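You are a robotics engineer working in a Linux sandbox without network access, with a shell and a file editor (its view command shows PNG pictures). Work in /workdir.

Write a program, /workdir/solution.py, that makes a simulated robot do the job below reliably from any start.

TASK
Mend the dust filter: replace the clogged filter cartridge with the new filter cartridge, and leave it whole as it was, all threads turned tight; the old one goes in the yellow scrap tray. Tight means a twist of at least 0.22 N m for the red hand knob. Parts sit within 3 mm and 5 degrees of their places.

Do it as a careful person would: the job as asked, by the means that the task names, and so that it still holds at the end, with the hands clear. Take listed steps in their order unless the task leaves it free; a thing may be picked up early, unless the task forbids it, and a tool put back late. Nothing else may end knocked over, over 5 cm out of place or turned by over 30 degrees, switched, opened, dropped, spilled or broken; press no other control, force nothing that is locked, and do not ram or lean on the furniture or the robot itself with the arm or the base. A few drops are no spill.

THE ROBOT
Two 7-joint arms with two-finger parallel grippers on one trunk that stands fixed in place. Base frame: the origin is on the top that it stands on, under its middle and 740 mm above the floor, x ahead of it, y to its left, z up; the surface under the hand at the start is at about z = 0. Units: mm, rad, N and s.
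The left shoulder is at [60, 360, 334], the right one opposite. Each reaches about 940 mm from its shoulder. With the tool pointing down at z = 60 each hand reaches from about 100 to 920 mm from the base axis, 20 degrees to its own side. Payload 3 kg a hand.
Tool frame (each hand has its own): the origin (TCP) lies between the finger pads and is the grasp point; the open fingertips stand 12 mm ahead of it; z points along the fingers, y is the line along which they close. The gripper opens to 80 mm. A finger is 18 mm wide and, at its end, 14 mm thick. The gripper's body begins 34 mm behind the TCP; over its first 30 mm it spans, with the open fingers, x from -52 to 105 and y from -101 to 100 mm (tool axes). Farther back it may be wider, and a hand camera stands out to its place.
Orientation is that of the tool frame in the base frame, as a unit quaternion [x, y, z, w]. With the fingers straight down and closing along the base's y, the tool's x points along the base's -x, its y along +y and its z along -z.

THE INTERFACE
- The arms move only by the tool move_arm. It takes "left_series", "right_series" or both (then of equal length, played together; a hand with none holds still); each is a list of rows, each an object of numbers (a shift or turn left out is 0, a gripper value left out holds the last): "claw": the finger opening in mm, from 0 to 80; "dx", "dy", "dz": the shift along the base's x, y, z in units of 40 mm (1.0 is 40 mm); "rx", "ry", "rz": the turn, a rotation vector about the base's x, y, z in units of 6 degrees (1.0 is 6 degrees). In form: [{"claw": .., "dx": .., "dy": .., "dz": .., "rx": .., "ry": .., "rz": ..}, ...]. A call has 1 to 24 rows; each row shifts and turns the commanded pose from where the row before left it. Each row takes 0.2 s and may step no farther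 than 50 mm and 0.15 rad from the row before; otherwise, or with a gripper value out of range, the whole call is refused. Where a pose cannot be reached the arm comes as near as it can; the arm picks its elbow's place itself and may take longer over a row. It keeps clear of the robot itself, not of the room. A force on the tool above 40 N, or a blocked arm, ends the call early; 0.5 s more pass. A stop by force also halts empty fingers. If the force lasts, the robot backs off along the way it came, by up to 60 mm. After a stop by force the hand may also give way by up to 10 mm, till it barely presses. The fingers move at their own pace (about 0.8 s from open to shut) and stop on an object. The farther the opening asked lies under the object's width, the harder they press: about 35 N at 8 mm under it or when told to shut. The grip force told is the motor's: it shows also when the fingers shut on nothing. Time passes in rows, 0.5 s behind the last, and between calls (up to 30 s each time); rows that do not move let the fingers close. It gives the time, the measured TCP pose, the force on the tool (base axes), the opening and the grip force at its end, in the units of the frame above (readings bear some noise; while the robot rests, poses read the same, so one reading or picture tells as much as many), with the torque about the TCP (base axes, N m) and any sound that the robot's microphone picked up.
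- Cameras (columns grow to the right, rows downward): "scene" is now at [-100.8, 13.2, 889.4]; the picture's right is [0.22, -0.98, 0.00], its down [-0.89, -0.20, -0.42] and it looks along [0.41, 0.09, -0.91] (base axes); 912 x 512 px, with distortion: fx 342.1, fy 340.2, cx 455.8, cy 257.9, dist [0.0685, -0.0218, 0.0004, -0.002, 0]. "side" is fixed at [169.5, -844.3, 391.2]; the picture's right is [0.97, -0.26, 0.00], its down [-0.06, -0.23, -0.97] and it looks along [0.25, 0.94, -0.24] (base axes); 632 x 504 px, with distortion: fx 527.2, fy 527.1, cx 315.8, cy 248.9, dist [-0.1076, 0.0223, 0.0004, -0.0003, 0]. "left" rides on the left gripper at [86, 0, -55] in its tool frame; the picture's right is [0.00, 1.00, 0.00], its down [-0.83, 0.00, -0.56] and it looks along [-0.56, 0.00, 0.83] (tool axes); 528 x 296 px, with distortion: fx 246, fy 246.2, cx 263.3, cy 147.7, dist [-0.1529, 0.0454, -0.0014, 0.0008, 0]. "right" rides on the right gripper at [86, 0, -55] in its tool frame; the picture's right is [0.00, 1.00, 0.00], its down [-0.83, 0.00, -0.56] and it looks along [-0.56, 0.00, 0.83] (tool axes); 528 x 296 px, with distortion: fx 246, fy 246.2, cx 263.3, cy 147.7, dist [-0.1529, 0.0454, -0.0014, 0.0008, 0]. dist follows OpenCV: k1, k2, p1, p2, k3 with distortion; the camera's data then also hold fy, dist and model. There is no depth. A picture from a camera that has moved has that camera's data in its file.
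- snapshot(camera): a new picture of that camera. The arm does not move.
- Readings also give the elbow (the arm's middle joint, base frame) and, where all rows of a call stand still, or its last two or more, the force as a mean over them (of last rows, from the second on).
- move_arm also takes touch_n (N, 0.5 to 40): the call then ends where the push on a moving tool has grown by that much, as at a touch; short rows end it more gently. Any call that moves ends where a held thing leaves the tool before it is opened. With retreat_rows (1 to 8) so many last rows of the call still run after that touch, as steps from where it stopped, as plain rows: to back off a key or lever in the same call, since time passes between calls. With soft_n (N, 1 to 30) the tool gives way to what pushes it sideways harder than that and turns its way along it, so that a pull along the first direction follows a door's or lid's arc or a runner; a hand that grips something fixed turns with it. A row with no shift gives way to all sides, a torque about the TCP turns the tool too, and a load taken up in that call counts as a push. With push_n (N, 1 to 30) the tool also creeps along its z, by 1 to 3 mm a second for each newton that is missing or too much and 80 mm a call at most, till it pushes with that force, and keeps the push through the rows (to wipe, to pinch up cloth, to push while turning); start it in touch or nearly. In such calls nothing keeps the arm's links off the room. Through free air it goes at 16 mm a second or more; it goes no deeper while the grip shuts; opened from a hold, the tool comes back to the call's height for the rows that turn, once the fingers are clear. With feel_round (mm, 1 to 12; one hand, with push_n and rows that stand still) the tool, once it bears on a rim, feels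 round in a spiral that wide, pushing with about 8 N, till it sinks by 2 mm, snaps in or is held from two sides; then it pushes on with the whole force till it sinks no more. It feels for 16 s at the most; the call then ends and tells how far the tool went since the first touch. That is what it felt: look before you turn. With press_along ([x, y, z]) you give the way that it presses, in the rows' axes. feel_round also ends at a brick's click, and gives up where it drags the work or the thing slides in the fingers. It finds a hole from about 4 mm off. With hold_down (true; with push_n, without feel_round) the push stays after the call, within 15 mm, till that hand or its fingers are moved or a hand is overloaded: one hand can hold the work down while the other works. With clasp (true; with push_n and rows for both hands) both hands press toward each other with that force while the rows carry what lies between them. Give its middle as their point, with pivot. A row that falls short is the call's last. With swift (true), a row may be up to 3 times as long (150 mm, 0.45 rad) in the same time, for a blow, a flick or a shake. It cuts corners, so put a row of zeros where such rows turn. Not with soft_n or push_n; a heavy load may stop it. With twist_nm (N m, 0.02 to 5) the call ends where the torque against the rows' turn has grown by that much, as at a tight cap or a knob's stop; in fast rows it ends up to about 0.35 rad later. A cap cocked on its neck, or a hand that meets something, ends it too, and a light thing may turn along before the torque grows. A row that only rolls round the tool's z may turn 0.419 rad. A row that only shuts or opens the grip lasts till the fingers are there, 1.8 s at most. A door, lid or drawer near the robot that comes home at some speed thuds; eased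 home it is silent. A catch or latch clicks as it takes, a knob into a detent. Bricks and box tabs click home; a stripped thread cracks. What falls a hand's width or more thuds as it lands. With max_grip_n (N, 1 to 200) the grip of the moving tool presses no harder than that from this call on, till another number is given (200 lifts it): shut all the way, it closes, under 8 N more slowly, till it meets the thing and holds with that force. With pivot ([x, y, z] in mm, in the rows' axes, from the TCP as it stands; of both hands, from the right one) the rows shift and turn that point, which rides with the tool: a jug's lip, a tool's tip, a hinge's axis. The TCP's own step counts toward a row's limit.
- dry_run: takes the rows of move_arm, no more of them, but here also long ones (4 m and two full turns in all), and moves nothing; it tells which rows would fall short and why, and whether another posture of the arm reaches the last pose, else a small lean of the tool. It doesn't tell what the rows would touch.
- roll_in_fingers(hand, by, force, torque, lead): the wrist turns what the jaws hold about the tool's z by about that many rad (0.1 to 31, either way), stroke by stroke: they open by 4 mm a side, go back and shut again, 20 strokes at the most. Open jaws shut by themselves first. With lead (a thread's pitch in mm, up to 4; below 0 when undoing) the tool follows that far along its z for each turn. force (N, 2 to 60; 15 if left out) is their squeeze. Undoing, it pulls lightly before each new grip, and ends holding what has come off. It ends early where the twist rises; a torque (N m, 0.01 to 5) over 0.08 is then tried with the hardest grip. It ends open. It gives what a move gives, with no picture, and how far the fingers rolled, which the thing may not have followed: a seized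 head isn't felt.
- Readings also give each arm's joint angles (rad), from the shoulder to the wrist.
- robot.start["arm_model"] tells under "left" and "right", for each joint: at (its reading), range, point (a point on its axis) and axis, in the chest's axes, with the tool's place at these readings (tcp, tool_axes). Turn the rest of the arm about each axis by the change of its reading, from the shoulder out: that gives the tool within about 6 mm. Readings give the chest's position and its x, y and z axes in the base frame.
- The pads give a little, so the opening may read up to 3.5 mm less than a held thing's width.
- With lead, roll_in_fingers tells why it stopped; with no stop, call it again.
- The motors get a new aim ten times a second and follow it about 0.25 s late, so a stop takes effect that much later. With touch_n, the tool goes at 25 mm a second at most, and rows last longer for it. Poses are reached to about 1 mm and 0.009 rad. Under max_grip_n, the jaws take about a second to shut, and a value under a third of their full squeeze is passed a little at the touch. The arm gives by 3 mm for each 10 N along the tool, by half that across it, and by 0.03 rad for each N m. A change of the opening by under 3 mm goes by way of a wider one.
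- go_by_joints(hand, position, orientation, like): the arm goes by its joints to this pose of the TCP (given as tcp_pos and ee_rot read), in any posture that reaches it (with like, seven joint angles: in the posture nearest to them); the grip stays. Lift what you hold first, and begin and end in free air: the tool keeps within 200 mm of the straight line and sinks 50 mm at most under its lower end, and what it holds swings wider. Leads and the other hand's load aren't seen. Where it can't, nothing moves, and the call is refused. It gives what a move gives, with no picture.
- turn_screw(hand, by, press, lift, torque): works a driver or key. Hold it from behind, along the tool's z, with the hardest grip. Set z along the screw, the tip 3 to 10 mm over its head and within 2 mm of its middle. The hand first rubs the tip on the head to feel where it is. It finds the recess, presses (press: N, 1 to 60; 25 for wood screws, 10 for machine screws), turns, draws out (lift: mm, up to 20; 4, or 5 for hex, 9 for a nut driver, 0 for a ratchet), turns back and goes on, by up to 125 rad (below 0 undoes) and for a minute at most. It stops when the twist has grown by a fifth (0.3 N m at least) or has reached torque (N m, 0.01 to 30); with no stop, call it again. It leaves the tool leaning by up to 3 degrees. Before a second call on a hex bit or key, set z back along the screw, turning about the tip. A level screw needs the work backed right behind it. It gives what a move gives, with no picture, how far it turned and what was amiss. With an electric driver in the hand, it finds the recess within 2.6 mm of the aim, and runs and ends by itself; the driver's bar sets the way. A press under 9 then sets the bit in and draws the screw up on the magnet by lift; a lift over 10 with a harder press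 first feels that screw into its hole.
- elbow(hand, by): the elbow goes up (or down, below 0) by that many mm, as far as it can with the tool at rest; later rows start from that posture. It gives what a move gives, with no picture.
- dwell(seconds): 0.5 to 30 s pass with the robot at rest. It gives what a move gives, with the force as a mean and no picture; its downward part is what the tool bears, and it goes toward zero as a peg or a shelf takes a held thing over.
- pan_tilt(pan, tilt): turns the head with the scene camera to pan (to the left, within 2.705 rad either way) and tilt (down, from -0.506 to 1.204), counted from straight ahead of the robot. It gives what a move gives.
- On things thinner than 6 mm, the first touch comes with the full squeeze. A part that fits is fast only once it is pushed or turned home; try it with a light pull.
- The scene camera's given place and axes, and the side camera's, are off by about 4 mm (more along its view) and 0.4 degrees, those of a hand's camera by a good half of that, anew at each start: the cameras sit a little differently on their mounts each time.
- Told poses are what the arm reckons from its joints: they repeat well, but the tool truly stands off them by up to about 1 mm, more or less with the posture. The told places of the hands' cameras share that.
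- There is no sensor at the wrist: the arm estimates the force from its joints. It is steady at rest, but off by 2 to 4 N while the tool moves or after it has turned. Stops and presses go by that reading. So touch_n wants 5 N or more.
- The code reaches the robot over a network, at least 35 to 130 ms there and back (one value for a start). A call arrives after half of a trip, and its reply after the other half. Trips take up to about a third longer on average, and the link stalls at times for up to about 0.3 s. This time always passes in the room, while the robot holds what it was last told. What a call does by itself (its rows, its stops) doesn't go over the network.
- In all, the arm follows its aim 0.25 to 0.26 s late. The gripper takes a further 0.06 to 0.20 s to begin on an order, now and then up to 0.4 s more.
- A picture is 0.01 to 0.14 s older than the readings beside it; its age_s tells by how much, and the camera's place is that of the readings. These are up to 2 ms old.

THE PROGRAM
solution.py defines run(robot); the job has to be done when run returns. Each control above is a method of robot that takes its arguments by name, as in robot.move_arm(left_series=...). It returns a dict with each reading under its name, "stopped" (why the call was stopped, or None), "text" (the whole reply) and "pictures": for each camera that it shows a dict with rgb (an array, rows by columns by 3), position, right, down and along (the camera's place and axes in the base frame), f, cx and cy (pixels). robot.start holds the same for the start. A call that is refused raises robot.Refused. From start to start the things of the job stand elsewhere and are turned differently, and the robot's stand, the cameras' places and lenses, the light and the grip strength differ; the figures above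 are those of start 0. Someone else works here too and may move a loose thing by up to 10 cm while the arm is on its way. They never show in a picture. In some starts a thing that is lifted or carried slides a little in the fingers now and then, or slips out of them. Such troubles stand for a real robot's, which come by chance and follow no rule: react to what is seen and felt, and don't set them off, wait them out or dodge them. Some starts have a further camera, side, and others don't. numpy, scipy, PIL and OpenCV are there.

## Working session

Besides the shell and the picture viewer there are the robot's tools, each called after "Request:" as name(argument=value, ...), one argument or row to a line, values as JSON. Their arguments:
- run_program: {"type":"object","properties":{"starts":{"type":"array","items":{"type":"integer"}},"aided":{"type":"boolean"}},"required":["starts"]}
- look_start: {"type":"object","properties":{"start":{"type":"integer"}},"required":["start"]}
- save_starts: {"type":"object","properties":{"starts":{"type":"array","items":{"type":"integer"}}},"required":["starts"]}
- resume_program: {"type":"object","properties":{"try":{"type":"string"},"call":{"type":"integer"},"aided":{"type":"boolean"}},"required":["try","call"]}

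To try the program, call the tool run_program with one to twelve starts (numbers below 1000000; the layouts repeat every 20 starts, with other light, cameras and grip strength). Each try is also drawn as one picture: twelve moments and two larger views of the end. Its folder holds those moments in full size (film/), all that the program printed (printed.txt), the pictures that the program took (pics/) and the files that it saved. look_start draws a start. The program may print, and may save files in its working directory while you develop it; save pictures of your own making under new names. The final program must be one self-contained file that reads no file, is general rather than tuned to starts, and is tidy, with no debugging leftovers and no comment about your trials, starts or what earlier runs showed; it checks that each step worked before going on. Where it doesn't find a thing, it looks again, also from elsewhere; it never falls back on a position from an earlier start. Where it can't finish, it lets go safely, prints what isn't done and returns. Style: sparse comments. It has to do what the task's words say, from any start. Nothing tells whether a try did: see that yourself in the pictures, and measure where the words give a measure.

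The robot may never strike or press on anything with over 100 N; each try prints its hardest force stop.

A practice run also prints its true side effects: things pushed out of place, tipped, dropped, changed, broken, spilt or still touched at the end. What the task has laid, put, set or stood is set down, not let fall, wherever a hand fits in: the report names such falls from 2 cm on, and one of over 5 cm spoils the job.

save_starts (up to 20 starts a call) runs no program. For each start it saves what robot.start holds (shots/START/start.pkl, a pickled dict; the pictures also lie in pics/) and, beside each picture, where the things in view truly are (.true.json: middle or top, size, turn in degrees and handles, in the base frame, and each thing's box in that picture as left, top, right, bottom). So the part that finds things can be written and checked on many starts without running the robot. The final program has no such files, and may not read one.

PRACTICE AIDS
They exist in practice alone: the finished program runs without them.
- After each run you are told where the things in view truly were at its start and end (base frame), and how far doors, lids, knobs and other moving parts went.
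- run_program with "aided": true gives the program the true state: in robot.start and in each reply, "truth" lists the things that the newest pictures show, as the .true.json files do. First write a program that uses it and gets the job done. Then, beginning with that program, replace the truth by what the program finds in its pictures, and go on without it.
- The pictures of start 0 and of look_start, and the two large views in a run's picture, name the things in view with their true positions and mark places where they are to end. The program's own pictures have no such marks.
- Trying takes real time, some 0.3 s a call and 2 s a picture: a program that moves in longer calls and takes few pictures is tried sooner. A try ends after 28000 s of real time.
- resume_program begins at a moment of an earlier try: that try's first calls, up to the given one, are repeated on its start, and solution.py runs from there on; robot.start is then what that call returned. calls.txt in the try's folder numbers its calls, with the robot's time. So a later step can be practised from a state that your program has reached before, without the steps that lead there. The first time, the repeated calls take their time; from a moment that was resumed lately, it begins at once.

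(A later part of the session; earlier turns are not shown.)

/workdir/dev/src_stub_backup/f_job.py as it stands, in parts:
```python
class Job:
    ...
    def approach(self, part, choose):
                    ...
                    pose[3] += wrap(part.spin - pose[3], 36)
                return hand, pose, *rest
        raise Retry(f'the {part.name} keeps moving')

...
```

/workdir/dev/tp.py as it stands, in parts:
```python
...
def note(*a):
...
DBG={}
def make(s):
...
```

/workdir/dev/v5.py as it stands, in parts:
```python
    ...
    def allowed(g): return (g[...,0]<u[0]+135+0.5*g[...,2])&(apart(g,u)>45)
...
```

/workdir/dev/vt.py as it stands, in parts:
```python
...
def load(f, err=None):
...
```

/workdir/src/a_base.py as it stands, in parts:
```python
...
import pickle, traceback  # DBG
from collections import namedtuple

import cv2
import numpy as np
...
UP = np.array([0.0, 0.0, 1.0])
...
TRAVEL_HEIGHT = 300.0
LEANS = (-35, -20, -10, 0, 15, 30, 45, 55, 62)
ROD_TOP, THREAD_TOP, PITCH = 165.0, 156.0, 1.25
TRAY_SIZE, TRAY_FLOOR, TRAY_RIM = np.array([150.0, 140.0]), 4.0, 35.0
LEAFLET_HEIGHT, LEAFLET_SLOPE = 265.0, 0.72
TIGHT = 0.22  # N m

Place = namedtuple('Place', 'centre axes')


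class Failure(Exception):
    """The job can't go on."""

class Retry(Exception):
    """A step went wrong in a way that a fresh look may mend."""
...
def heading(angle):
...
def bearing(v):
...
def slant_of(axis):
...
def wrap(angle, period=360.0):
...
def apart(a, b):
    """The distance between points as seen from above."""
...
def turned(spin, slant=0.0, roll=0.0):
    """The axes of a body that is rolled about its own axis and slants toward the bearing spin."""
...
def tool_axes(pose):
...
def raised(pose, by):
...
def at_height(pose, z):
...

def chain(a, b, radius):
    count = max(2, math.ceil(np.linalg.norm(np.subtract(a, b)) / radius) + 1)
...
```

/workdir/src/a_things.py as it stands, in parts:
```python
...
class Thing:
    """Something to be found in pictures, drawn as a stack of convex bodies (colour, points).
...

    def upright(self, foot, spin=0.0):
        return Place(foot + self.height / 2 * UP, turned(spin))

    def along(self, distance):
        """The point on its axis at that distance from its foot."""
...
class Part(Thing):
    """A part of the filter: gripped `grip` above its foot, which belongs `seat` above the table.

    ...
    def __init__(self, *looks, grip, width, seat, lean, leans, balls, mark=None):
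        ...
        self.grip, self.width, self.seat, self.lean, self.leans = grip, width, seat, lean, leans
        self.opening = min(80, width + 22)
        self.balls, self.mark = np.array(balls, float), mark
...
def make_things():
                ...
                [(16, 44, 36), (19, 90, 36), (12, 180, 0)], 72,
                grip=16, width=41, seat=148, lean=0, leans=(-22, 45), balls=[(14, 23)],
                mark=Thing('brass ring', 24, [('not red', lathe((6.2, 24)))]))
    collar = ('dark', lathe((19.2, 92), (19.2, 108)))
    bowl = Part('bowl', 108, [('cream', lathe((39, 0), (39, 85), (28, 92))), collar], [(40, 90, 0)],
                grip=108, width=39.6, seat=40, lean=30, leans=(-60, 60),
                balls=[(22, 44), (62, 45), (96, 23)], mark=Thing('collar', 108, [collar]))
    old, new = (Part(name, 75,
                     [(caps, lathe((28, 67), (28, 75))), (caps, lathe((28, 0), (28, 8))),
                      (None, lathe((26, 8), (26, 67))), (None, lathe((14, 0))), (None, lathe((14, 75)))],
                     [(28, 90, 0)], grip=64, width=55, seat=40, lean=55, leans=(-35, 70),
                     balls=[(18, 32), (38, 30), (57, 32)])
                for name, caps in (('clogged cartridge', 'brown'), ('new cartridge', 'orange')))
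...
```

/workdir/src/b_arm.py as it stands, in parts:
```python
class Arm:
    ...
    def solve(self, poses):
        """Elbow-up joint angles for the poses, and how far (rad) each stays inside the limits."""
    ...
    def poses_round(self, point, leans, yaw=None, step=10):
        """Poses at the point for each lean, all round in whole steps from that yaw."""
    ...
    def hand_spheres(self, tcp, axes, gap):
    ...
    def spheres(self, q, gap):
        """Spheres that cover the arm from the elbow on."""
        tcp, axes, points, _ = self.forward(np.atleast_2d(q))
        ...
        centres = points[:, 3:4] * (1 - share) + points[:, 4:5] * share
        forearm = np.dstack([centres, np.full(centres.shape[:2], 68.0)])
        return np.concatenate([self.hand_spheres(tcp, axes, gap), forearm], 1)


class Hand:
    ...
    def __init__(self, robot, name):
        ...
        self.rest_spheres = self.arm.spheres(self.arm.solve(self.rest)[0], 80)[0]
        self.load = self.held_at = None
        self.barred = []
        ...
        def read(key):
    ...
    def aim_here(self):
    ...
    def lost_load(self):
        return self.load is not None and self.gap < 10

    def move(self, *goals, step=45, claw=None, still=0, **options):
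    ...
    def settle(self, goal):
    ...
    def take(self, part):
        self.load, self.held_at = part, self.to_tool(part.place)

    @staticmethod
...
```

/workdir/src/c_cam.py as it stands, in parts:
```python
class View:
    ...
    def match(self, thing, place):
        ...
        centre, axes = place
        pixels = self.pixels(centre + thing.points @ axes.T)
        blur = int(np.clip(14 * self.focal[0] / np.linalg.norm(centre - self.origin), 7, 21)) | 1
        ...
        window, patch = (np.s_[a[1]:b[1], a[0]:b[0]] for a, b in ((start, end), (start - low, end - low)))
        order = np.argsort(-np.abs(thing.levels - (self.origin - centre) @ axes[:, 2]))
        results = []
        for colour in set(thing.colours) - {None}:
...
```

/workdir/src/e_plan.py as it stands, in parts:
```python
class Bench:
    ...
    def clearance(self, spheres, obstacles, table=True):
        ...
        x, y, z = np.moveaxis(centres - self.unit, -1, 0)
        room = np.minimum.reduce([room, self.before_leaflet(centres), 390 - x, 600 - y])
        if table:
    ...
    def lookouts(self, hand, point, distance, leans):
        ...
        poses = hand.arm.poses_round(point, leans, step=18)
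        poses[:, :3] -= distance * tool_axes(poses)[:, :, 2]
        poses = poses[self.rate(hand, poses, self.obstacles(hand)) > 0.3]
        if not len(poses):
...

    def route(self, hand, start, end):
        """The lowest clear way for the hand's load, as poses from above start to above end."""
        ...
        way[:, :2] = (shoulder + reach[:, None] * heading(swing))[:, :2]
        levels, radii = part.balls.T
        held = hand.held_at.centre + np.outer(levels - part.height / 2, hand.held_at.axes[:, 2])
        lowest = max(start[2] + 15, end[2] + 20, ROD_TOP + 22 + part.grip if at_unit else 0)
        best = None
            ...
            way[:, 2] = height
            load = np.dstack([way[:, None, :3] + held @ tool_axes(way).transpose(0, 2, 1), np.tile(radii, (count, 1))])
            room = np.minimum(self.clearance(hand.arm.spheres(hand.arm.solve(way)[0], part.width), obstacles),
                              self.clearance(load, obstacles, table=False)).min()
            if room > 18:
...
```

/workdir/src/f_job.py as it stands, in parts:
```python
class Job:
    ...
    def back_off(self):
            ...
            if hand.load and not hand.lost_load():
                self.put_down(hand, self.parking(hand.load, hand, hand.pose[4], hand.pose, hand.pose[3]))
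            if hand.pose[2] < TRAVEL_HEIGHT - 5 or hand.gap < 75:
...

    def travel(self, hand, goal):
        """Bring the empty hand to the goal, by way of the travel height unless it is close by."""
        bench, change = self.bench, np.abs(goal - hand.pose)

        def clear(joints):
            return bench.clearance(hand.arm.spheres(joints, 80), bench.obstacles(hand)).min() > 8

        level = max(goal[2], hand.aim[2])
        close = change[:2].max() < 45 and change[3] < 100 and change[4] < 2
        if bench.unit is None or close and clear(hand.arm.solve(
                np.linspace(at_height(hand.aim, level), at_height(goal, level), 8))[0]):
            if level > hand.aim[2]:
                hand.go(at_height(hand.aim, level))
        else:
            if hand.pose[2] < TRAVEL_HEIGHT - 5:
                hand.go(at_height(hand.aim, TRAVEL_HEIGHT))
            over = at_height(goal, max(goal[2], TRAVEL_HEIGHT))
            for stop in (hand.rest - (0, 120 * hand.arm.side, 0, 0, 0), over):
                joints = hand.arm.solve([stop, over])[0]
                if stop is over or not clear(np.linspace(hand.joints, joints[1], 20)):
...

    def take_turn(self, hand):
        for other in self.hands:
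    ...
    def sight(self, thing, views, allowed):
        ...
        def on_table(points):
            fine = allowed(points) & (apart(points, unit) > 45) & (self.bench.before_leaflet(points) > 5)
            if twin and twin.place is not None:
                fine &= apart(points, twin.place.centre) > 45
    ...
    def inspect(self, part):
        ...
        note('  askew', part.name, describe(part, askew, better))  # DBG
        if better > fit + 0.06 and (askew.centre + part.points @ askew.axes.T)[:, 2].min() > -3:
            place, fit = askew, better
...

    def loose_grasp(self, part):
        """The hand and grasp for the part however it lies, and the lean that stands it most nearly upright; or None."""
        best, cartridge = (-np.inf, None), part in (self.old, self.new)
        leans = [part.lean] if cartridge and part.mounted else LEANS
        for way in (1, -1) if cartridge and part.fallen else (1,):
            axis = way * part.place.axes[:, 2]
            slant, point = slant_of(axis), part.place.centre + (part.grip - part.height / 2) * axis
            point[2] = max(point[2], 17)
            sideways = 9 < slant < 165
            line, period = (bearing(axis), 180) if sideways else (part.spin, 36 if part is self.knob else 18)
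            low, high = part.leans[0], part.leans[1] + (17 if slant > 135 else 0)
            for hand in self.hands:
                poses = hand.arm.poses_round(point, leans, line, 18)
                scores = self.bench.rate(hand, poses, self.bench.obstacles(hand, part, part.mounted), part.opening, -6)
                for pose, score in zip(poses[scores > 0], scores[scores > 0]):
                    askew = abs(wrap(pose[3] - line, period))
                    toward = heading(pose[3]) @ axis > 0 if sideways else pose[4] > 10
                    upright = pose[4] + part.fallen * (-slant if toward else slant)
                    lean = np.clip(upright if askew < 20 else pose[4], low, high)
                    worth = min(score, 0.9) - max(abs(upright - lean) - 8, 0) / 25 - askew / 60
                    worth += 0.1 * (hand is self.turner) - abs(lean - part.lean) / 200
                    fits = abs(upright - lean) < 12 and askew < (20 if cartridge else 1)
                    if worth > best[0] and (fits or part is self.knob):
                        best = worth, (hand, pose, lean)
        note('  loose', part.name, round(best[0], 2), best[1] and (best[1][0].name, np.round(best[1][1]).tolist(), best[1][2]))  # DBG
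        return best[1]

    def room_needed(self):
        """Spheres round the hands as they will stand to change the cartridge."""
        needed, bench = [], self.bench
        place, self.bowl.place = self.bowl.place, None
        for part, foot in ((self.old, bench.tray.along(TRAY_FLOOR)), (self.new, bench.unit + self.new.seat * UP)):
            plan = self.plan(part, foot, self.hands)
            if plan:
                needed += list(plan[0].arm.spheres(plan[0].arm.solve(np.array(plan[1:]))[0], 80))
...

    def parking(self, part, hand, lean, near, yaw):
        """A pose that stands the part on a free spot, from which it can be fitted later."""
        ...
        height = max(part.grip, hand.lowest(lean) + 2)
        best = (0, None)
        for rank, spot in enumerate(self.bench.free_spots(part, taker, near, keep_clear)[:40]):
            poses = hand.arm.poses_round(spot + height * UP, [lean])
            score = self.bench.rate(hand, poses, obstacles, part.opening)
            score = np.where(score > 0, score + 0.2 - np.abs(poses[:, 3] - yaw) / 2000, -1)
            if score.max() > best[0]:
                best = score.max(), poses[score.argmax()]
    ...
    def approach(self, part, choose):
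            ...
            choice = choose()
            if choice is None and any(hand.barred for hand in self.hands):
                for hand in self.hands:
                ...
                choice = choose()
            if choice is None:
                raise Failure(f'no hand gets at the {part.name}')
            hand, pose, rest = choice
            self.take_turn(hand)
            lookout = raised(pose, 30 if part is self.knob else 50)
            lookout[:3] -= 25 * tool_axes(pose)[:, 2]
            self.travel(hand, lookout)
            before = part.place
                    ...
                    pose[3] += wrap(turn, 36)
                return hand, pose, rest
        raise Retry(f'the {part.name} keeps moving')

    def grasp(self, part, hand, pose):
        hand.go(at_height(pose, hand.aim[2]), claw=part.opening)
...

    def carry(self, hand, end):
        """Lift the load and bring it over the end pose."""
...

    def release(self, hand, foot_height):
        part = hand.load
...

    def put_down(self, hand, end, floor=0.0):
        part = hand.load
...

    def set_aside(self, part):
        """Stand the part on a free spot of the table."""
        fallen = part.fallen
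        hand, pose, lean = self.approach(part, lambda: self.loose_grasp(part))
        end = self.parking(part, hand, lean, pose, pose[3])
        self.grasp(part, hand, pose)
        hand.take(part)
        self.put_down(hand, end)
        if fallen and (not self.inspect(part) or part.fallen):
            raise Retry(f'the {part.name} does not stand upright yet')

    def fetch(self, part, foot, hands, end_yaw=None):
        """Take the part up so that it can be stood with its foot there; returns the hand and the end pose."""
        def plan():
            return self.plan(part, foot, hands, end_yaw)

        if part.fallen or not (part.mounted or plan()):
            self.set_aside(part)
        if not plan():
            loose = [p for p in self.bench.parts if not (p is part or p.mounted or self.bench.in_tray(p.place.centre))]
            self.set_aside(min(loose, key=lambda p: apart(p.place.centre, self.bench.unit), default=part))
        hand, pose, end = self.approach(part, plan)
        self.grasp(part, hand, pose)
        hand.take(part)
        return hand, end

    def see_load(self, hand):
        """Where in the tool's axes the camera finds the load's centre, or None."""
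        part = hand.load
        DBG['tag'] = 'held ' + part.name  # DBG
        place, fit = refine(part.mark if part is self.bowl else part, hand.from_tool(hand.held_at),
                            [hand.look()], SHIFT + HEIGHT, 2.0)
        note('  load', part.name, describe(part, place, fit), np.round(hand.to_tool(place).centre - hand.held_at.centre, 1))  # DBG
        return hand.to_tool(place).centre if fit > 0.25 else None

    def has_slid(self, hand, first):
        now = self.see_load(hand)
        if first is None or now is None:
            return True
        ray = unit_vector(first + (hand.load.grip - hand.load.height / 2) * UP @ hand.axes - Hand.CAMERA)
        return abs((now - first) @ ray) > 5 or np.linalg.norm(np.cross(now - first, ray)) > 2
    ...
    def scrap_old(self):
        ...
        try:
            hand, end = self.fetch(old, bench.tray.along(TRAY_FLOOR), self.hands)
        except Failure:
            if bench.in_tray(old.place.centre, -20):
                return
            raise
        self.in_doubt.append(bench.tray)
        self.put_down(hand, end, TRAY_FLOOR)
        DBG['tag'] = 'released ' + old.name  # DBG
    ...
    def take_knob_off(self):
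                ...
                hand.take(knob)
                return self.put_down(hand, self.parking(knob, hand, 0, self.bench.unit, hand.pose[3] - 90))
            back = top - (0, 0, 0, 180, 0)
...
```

View /workdir/v/a.png

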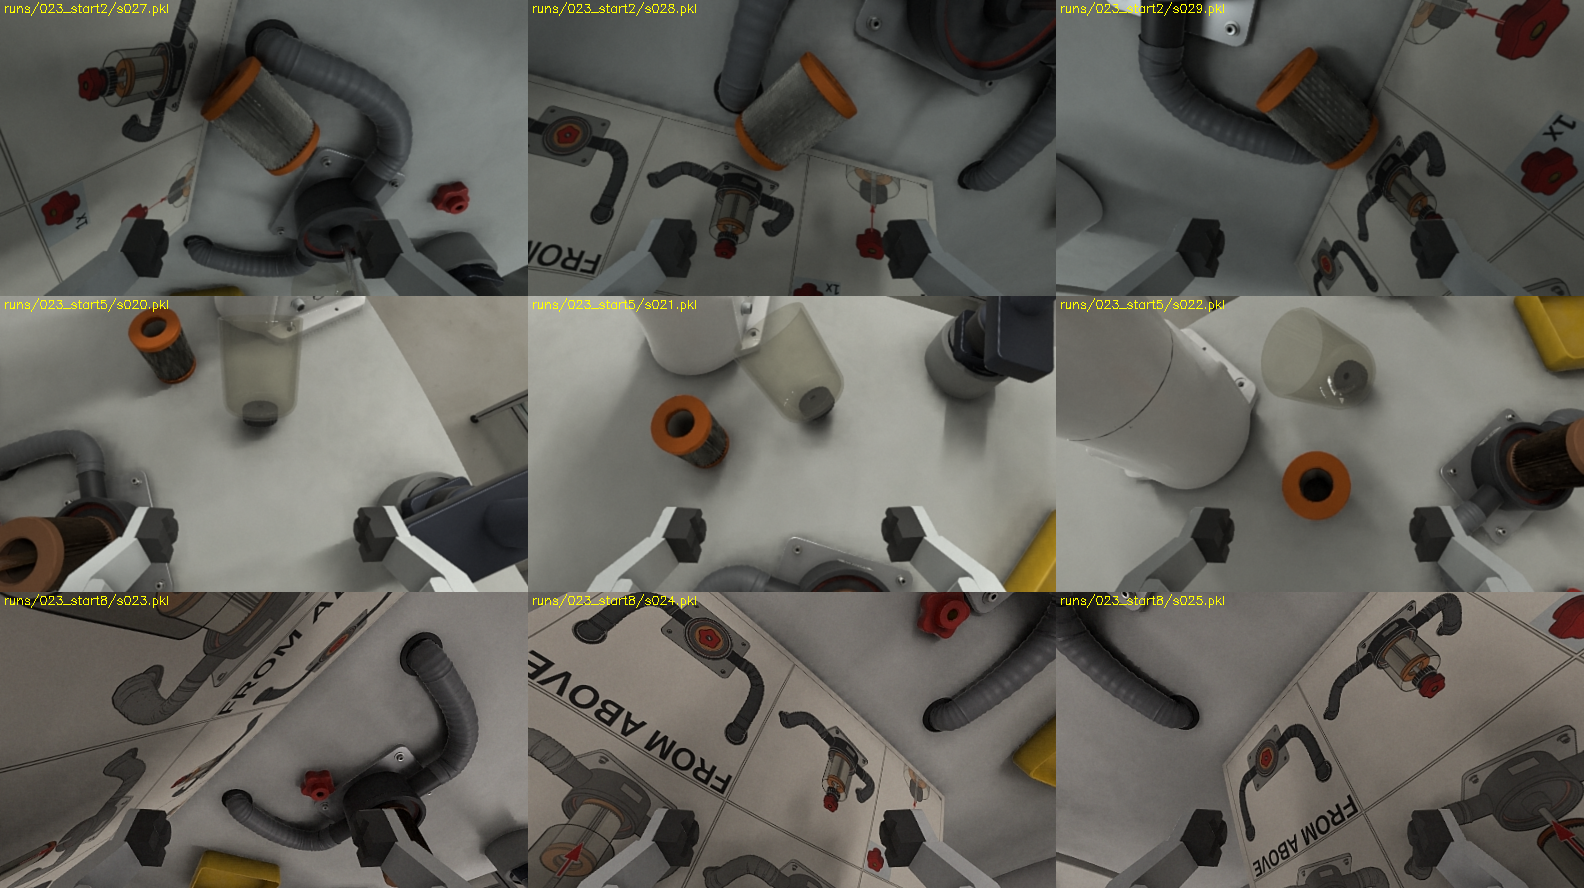

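```bash
cd /workdir; cp -r src dev/src_0040; python3 - <<'E'
def sub(f,a,b):
    s=open(f).read(); assert s.count(a)==1,(f,a,s.count(a)); open(f,'w').write(s.replace(a,b))
def cut(f,a,b,new):
    s=open(f).read(); i=s.index(a); j=s.index(b,i); open(f,'w').write(s[:i]+new+s[j:])
A,T,B,C,P,J=['src/'+n+'.py' for n in ('a_base','a_things','b_arm','c_cam','e_plan','f_job')]
sub(A,"265.0, 0.72","265.0, 0.577")
sub(A,"LEANS = (-35, -20, -10, 0, 15, 30, 45, 55, 62)","LEANS = (-35, -16, 0, 16, 30, 46, 55, 62)")
sub(A,"""Place = namedtuple('Place', 'centre axes')
""","""Place = namedtuple('Place', 'centre axes')
# Where the fingers can take a part: `level` along and `side` beside its axis, from the end `way`
# and within `widest` of it. The hand sets it down with that end `rest` from upright, within `leans`.
Hold = namedtuple('Hold', 'level way widest leans side rest', defaults=(0, 0))
""")
sub(A,"""def chain(a""","""def drawn_back(pose, by):
    return pose - by * tool_axes(pose)[..., 2] @ np.eye(3, 5)


def chain(a""")
cut(T,'    """A part of the filter','        self.opening','''    """A part of the filter, whose foot belongs `seat` above the table; it is fitted at the lean `lean`."""

    def __init__(self, *looks, holds, width, seat, lean, balls, mark=None):
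        super().__init__(*looks)
        self.holds, self.grip, self.width, self.seat, self.lean = holds, holds[0].level, width, seat, lean
''')
sub(T,"grip=16, width=41, seat=148, lean=0, leans=(-22, 45), balls=[(14, 23)],","holds=[Hold(16, 1, 245, (-22, 45))], width=41, seat=148, lean=0, balls=[(14, 23)],")
sub(T,"""collar], [(40, 90, 0)],
                grip=108, width=39.6, seat=40, lean=30, leans=(-60, 60),
                balls=[(22, 44), (62, 45), (96, 23)], mark=Thing('collar', 108, [collar]))""","""collar],
                [(40, 90, 0), (53, 139, 0), (54, 180, 0)],
                holds=[Hold(108, 1, 75, (-75, 75)), *(Hold(7, -1, 45, (-35, 60), side, 90) for side in (-38, 38))],
                width=39.6, seat=40, lean=30, balls=[(22, 44), (62, 45), (96, 23)],
                mark=Thing('collar', 108, [collar]))""")
sub(T,"""[(28, 90, 0)], grip=64, width=55, seat=40, lean=55, leans=(-35, 70),
                     balls=[(18, 32), (38, 30), (57, 32)])""","""[(28, 90, 0)], holds=[Hold(64, 1, 95, (-45, 75)), Hold(11, -1, 95, (-45, 75))],
                     width=55, seat=40, lean=55, balls=[(18, 32), (38, 30), (57, 32)])""")
sub(T,"""    def upright(self, foot""","""    def outline(self, place):
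        return place.centre + self.points @ place.axes.T

    def upright(self, foot""")
sub(C,"pixels = self.pixels(centre + thing.points @ axes.T)","pixels = self.pixels(thing.outline(place))")
sub(C,"""        order = np.argsort(-np.abs(thing.levels - (self.origin - centre) @ axes[:, 2]))
""","""        depths = np.abs(thing.levels - (self.origin - centre) @ axes[:, 2])
        order = np.lexsort([-depths, [colour != 'cream' for colour in thing.colours]])  # the bowl is clear
""")
sub(B,'''        """Spheres that cover the arm from the elbow on."""''','''        """Spheres that cover the arm from above the elbow on."""''')
sub(B,"""        forearm = np.dstack([centres, np.full(centres.shape[:2], 68.0)])
        return np.concatenate([self.hand_spheres(tcp, axes, gap), forearm], 1)
""","""        centres = np.concatenate([points[:, 2:3], centres], 1)
        links = np.dstack([centres, np.full(centres.shape[:2], 68.0)])
        return np.concatenate([self.hand_spheres(tcp, axes, gap), links], 1)
""")
sub(B,"self.load = self.held_at = None","self.load = self.held_at = self.held_gap = None")
sub(B,"self.load is not None and self.gap < 10","self.load is not None and self.gap < min(10, self.held_gap - 5)")
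sub(B,"""        self.load, self.held_at = part, self.to_tool(part.place)
""","""        self.load, self.held_at, self.held_gap = part, self.to_tool(part.place), self.gap

    def load_spheres(self, poses):
        levels, radii = self.load.balls.T
        held = self.held_at.centre + np.outer(levels - self.load.height / 2, self.held_at.axes[:, 2])
        centres = poses[:, None, :3] + held @ tool_axes(poses).transpose(0, 2, 1)
        return np.dstack([centres, np.broadcast_to(radii, centres.shape[:2])])
""")
sub(P,"390 - x, 600 - y]","390 - x, 570 - y]")
sub(P,"        poses[:, :3] -= distance * tool_axes(poses)[:, :, 2]\n","        poses = drawn_back(poses, distance)\n")
sub(P,"""        levels, radii = part.balls.T
        held = hand.held_at.centre + np.outer(levels - part.height / 2, hand.held_at.axes[:, 2])
""","")
sub(P,"""            load = np.dstack([way[:, None, :3] + held @ tool_axes(way).transpose(0, 2, 1), np.tile(radii, (count, 1))])
""","")
sub(P,"self.clearance(load, obstacles, table=False)).min()","self.clearance(hand.load_spheres(way), obstacles, table=False)).min()")
sub(P,"""    def route(self""","""    def swings(self, hand, goal):
        \"\"\"Clear ways for the empty hand to swing to the goal, as lists of (pose, posture); the shortest first.\"\"\"
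        obstacles, end = self.obstacles(hand), hand.arm.solve(goal)[0][0]

        def room(a, b):
            spheres = hand.arm.spheres(np.linspace(a, b, 20).reshape(-1, 7), 80)
            return self.clearance(spheres, obstacles).reshape(20, -1).min(0)

        least = min(12, room(hand.joints, hand.joints)[0] - 3, room(end, end)[0] - 3)
        if room(hand.joints, end)[0] > least:
            yield [(goal, end)]
        random = np.random.default_rng(0)
        middle = np.array([350, 220 * hand.arm.side, 420, 0, 30])
        stops = random.dirichlet((1, 1, 1), 120) @ [hand.pose, goal, middle]
        stops[:, 3:] = random.uniform((min(hand.pose[3], goal[3]) - 30, 0), (max(hand.pose[3], goal[3]) + 30, 55), (120, 2))
        postures, margin = hand.arm.solve(stops)
        for i in np.argsort(np.linalg.norm(postures - (hand.joints + end) / 2, axis=1)):
            if margin[i] > 0.15 and min(room(hand.joints, postures[i]), room(postures[i], end)) > least:
                yield [(stops[i], postures[i]), (goal, end)]

    def route(self""")
cut(J,'    def travel(self','    def take_turn','''    def travel(self, hand, goal):
        """Bring the empty hand to the goal, by way of the travel height unless it is close by."""
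        bench, change = self.bench, np.abs(goal - hand.pose)
        level = max(goal[2], hand.aim[2])
        line = np.linspace(at_height(hand.aim, level), at_height(goal, level), 8)
        close = change[:2].max() < 45 and change[3] < 100 and change[4] < 2
        if bench.unit is None or close and bench.rate(hand, line, bench.obstacles(hand), least_room=8).min() > 0:
            if level > hand.aim[2]:
                hand.go(line[0])
        else:
            if hand.pose[2] < TRAVEL_HEIGHT - 5:
                hand.go(at_height(hand.aim, TRAVEL_HEIGHT))
            ways = islice(bench.swings(hand, at_height(goal, max(goal[2], TRAVEL_HEIGHT))), 4)
            if not any(all(hand.swing(*stop) for stop in way) for way in ways):
                hand.barred.append(goal)
                raise Retry(f'there is no clear way for the {hand.name} hand')
        hand.go(at_height(goal, hand.aim[2]), goal, step=35, claw=80)

''')
sub(A,"from collections import namedtuple\n","from collections import namedtuple\nfrom itertools import islice\n")
sub(J,"""            fine = allowed(points) & (apart(points, unit) > 45) & (self.bench.before_leaflet(points) > 5)
""","""            fine = allowed(points) & (apart(points, unit) > 45) & (points[..., 0] > unit[0] - 420)
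            fine &= self.bench.before_leaflet(points) > 0.6 * thing.radius
""")
sub(J,"(askew.centre + part.points @ askew.axes.T)[:, 2].min() > -3","part.outline(askew)[:, 2].min() > -3")
sub(J,"self.put_down(hand, self.parking(hand.load, hand, hand.pose[4], hand.pose, hand.pose[3]))","self.put_down(hand, self.parking(hand, hand.pose[4], hand.pose[3]))")
cut(J,'    def loose_grasp(self','    def room_needed','''    def loose_grasp(self, part):
        """The hand, grasp, hold and end lean that take the part however it lies and right it best; or None."""
        best = (-np.inf, None)
        leans = [part.lean] if part.mounted and part in (self.old, self.new) else LEANS
        for hold, hand in product(part.holds, self.hands):
            axis = hold.way * part.place.axes[:, 2]
            slant, point = slant_of(axis), part.along(hold.level)
            sideways = 9 < slant < 165
            point[2] = max(point[2], 17) + 4 * (sideways and part is not self.knob)
            line, period = (bearing(axis), 180) if sideways else (part.spin, 36 if part is self.knob else 18)
            poses = hand.arm.poses_round(point, leans, line, 18)
            poses[:, :3] += hold.side * heading(poses[:, 3] + 90)
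            toward = heading(poses[:, 3]) @ axis > 0 if sideways else poses[:, 4] > 10
            upright = poses[:, 4] + (slant > 9) * np.where(toward, -slant, slant)
            ends = np.clip(upright + hold.rest, hold.leans[0], hold.leans[1] + 17 * (slant > 135))
            tilt, askew = np.abs(upright + hold.rest - ends), np.abs(wrap(poses[:, 3] - line, period))
            fits = (np.abs(upright) <= hold.widest) & (tilt < 16) & (askew < (1 if part is self.bowl else 20))
            if part is self.knob:
                fits[:], ends = True, np.where(askew < 20, ends, np.clip(poses[:, 4], *hold.leans))
            if not fits.any():
                continue
            score = np.full(len(poses), -1.0)
            obstacles = self.bench.obstacles(hand, part, part.mounted)
            score[fits] = np.min([self.bench.rate(hand, drawn_back(poses[fits], back), obstacles, part.opening, -2)
                                  for back in {0, 25 * bool(hold.side)}], 0)
            worth = np.minimum(score, 0.9) - np.maximum(np.abs(upright + hold.rest - ends) - 8, 0) / 25 - askew / 60
            worth += 0.1 * (hand is self.turner) - np.abs(ends - part.lean) / 200 - hold.rest / 90
            i = np.where(score > 0, worth, -np.inf).argmax()
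            if score[i] > 0 and worth[i] > best[0]:
                best = worth[i], (hand, poses[i], hold, ends[i])
        note('  loose', part.name, round(best[0], 2), best[1] and (best[1][0].name, np.round(best[1][1]).tolist(), best[1][2].level, round(best[1][3])))  # DBG
        return best[1]

''')
sub(A,"from itertools import islice","from itertools import islice, product")
cut(J,'    def parking(self','        best = (0, None)','''    def parking(self, hand, lean, yaw):
        """A pose near that yaw that sets the load on a free spot, from which it can be fitted later."""
        part = hand.load
        keep_clear = self.room_needed() if part is self.bowl and not self.new.mounted else []
        taker = self.turner if part in (self.knob, self.bowl) else hand
        obstacles = self.bench.obstacles(hand, part)
        height = max(-(part.outline(hand.held_at) @ tool_axes([0, 0, 0, 0, lean])[2]).min(), hand.lowest(lean) + 1)
''')
sub(J,"self.bench.free_spots(part, taker, near, keep_clear)","self.bench.free_spots(part, taker, hand.pose, keep_clear)")
sub(J,"""            score = np.where(score > 0, score + 0.2 - np.abs(poses[:, 3] - yaw) / 2000, -1)
""","""            free = self.bench.clearance(hand.load_spheres(poses), obstacles, table=False) > 8
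            score = np.where(free & (score > 0), score + 0.2 - np.abs(poses[:, 3] - yaw) / 2000, -1)
""")
cut(J,"            if choice is None and any(","            self.travel(hand, lookout)","""            if choice is None:
                raise Retry(f'no hand gets at the {part.name}')
            hand, pose, *rest = choice
            self.take_turn(hand)
            lookout = drawn_back(raised(pose, 30 if part is self.knob else 50), 25)
""")
sub(J,"                return hand, pose, rest\n","                return hand, pose, *rest\n")
cut(J,"    def grasp(self","    def carry","""    def grasp(self, part, hand, pose, by_rim=False):
        stops = [drawn_back(pose, 25), pose] if by_rim else [pose]
        hand.go(at_height(stops[0], hand.aim[2]), claw=part.opening)
        if all(hand.feel(stop, 10) for stop in stops):
            hand.settle(pose)
        elif not part.fallen or np.linalg.norm((hand.pose - pose)[:3]) > 9:
            hand.barred.append(pose)
            raise Retry(f'the fingers met something on the way to the {part.name}')
        hand.grip(0, max_grip_n=200)
        if abs(hand.gap - (0 if by_rim else part.width)) > (22 if part.fallen else 5):
            if part.fallen:
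                hand.barred.append(pose)
            raise Retry(f'the fingers missed the {part.name}')

""")
cut(J,"    def release(self","    def put_down","""    def release(self, hand, floor):
        part = hand.load
        part.place = seen = hand.from_tool(hand.held_at)
        lying = slant_of(np.abs(seen.axes[:, 2])) > 35 or part is self.knob and seen.axes[2, 2] < 0
        if not lying:
            part.place = part.upright(np.r_[seen.centre[:2], floor], bearing(seen.axes[:, 0]))
        hand.grip(part.opening)
        clear = drawn_back(hand.aim, 25 * lying)
        hand.go(*[clear] * lying, raised(clear, 45), step=20)

""")
cut(J,"    def set_aside(self","    def fetch","""    def set_aside(self, part):
        \"\"\"Stand the part on a free spot of the table.\"\"\"
        fallen, self.in_doubt = part.fallen, [part]
        if self.loose_grasp(part) is None:
            for hand in self.hands:
                hand.barred.clear()
            if not part.mounted and (fallen or part is self.knob):
                self.drag(part)
            raise Retry(f'no hand could take the {part.name} where it was')
        hand, pose, hold, lean = self.approach(part, lambda: self.loose_grasp(part))
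        self.grasp(part, hand, pose, bool(hold.side))
        hand.take(part)
        self.put_down(hand, self.parking(hand, lean, pose[3]))
        if fallen and (not self.inspect(part) or part.fallen):
            raise Retry(f'the {part.name} does not stand upright yet')

    def drag(self, part):
        \"\"\"Press on the part with shut fingers and draw it toward free room.\"\"\"
        bench, best = self.bench, (0, None)
        top = np.r_[part.place.centre[:2], part.outline(part.place)[:, 2].max() + 12]
        shifts = (40 if part is self.knob else 26) * heading(np.arange(0, 360, 20))
        for hand in self.hands:
            obstacles = bench.obstacles(hand, part)
            moved = part.spheres() + np.multiply.outer((0.4, 1, 2), shifts @ np.eye(3, 4))[:, :, None]
            shift = shifts[np.minimum(bench.clearance(moved, obstacles, table=False), 40).sum(0).argmax()] @ np.eye(3, 5)
            poses = hand.arm.poses_round(top - 0.15 * shift[:3], (-16, 0, 20, 40), step=18)
            score = np.minimum(*(bench.rate(hand, poses + share * shift, obstacles, 0) for share in (0, 1)))
            score /= 1 + np.abs(poses[:, 4]) / 40
            if score.max() > best[0]:
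                best = score.max(), (hand, poses[score.argmax()], shift)
        if best[1] is None:
            raise Failure(f'no hand gets at the {part.name}')
        hand, pose, shift = best[1]
        note('  drag', part.name, hand.name, round(best[0], 2), np.round(pose), np.round(shift))  # DBG
        self.take_turn(hand)
        self.travel(hand, raised(pose, 70))
        hand.grip(0, max_grip_n=200)
        hand.feel(raised(pose, -14), 7, 20)
        hand.move(hand.aim + shift, step=6, push_n=7, press_along=[0, 0, -1])
        hand.aim_here()
        hand.go(raised(hand.aim, 70), step=20)

""")
sub(J,"""        try:
            hand, end = self.fetch(old, bench.tray.along(TRAY_FLOOR), self.hands)
        except Failure:
            if bench.in_tray(old.place.centre, -20):
                return
            raise
""","""        if bench.in_tray(old.place.centre, -20) and self.loose_grasp(old) is None:
            return
        hand, end = self.fetch(old, bench.tray.along(TRAY_FLOOR), self.hands)
""")
sub(J,"self.parking(knob, hand, 0, self.bench.unit, hand.pose[3] - 90)","self.parking(hand, 0, hand.pose[3] - 90)")
E
sed -n '/def fetch/,/def see_load/p' src/f_job.py
cat > dev/p1.py <<'E'
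from tp import *
from multiprocessing import Pool
import cv2
WH=sys.argv[1]; N=int(sys.argv[2])
def one(s):
    job=make(s); b=job.bench; rng=np.random.default_rng(s); out=[]
    k=getattr(job,WH); k.mounted=False
    if WH!='knob':
        job.knob.mounted=False; job.knob.place=None
        if WH=='new': job.bowl.place=None; job.old.place=None
    if WH!='new': job.new.place=None
    obs=b.obstacles(job.hands[0],k)
    while len(out)<N:
        p=b.unit+np.r_[rng.uniform(-280,200),rng.uniform(-260,260),0]
        z,sl,ro=k.stances[rng.integers(len(k.stances))]
        k.place=Place(p+z*UP,turned(rng.uniform(0,360),sl,ro))
        if b.clearance(k.spheres()-(0,0,0,3),obs,table=False)<-2 or p[0]<-20: continue
        g=job.loose_grasp(k)
        sw=1
        if g is not None:
            h=g[0]; h.pose=h.rest.astype(float); h.joints=h.arm.solve(h.rest)[0][0]
            lo=drawn_back(raised(g[1],50),25); w=next(b.swings(h,at_height(lo,300)),None); sw=len(w) if w else 0
        out.append((s,*(p-b.unit)[:2],p[0],p[1],sl,g is not None,g is not None and g[2].side!=0,sw))
    return out
if __name__=='__main__':
    with Pool(2) as P: R=np.array(sum(P.map(one,range(20)),[]),float)
    for sl in np.unique(R[:,5]): r=R[R[:,5]==sl]; print(WH,sl,len(r),'ok',r[:,6].mean().round(2),'rim',r[:,7].mean().round(2),'via',(r[:,8]==2).mean().round(2),'noway',(r[:,8]==0).mean().round(2))
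E
cd dev; export OMP_NUM_THREADS=1 OPENBLAS_NUM_THREADS=1; time python3 p1.py bowl 16; time python3 p1.py new 10; time python3 p1.py knob 12
```

```text
    def fetch(self, part, foot, hands, end_yaw=None):
        """Take the part up so that it can be stood with its foot there; returns the hand and the end pose."""
        def plan():
            return self.plan(part, foot, hands, end_yaw)

        if part.fallen or not (part.mounted or plan()):
            self.set_aside(part)
        if not plan():
            loose = [p for p in self.bench.parts if not (p is part or p.mounted or self.bench.in_tray(p.place.centre))]
            self.set_aside(min(loose, key=lambda p: apart(p.place.centre, self.bench.unit), default=part))
        hand, pose, end = self.approach(part, plan)
        self.grasp(part, hand, pose)
        hand.take(part)
        return hand, end

    def see_load(self, hand):
bowl 0.0 94 ok 0.99 rim 0.0 via 0.0 noway 0.02
bowl 90.0 62 ok 0.73 rim 0.32 via 0.02 noway 0.02
bowl 139.0 78 ok 0.68 rim 0.68 via 0.0 noway 0.0
bowl 180.0 86 ok 0.93 rim 0.93 via 0.0 noway 0.0
new 0.0 114 ok 0.97 rim 0.0 via 0.0 noway 0.04
new 90.0 86 ok 0.91 rim 0.0 via 0.01 noway 0.02
knob 0.0 67 ok 0.82 rim 0.0 via 0.0 noway 0.01
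knob 44.0 58 ok 0.9 rim 0.0 via 0.03 noway 0.02
knob 90.0 54 ok 0.93 rim 0.0 via 0.02 noway 0.04
knob 180.0 61 ok 0.84 rim 0.0 via 0.05 noway 0.02
real	0m33.759s
user	1m0.552s
sys	0m0.993s

real	0m20.731s
user	0m36.707s
sys	0m0.786s

real	0m32.243s
user	0m55.184s
sys	0m1.620s
```

```bash
cd /workdir; ls; wc -l src/*.py
```

```text
dev
pics
runs
shots
solution.py
src
start0
v
   98 src/a_base.py
   82 src/a_things.py
  227 src/b_arm.py
   87 src/c_cam.py
   82 src/d_vision.py
   29 src/dbg.py
  138 src/e_plan.py
  635 src/f_job.py
 1378 total
```

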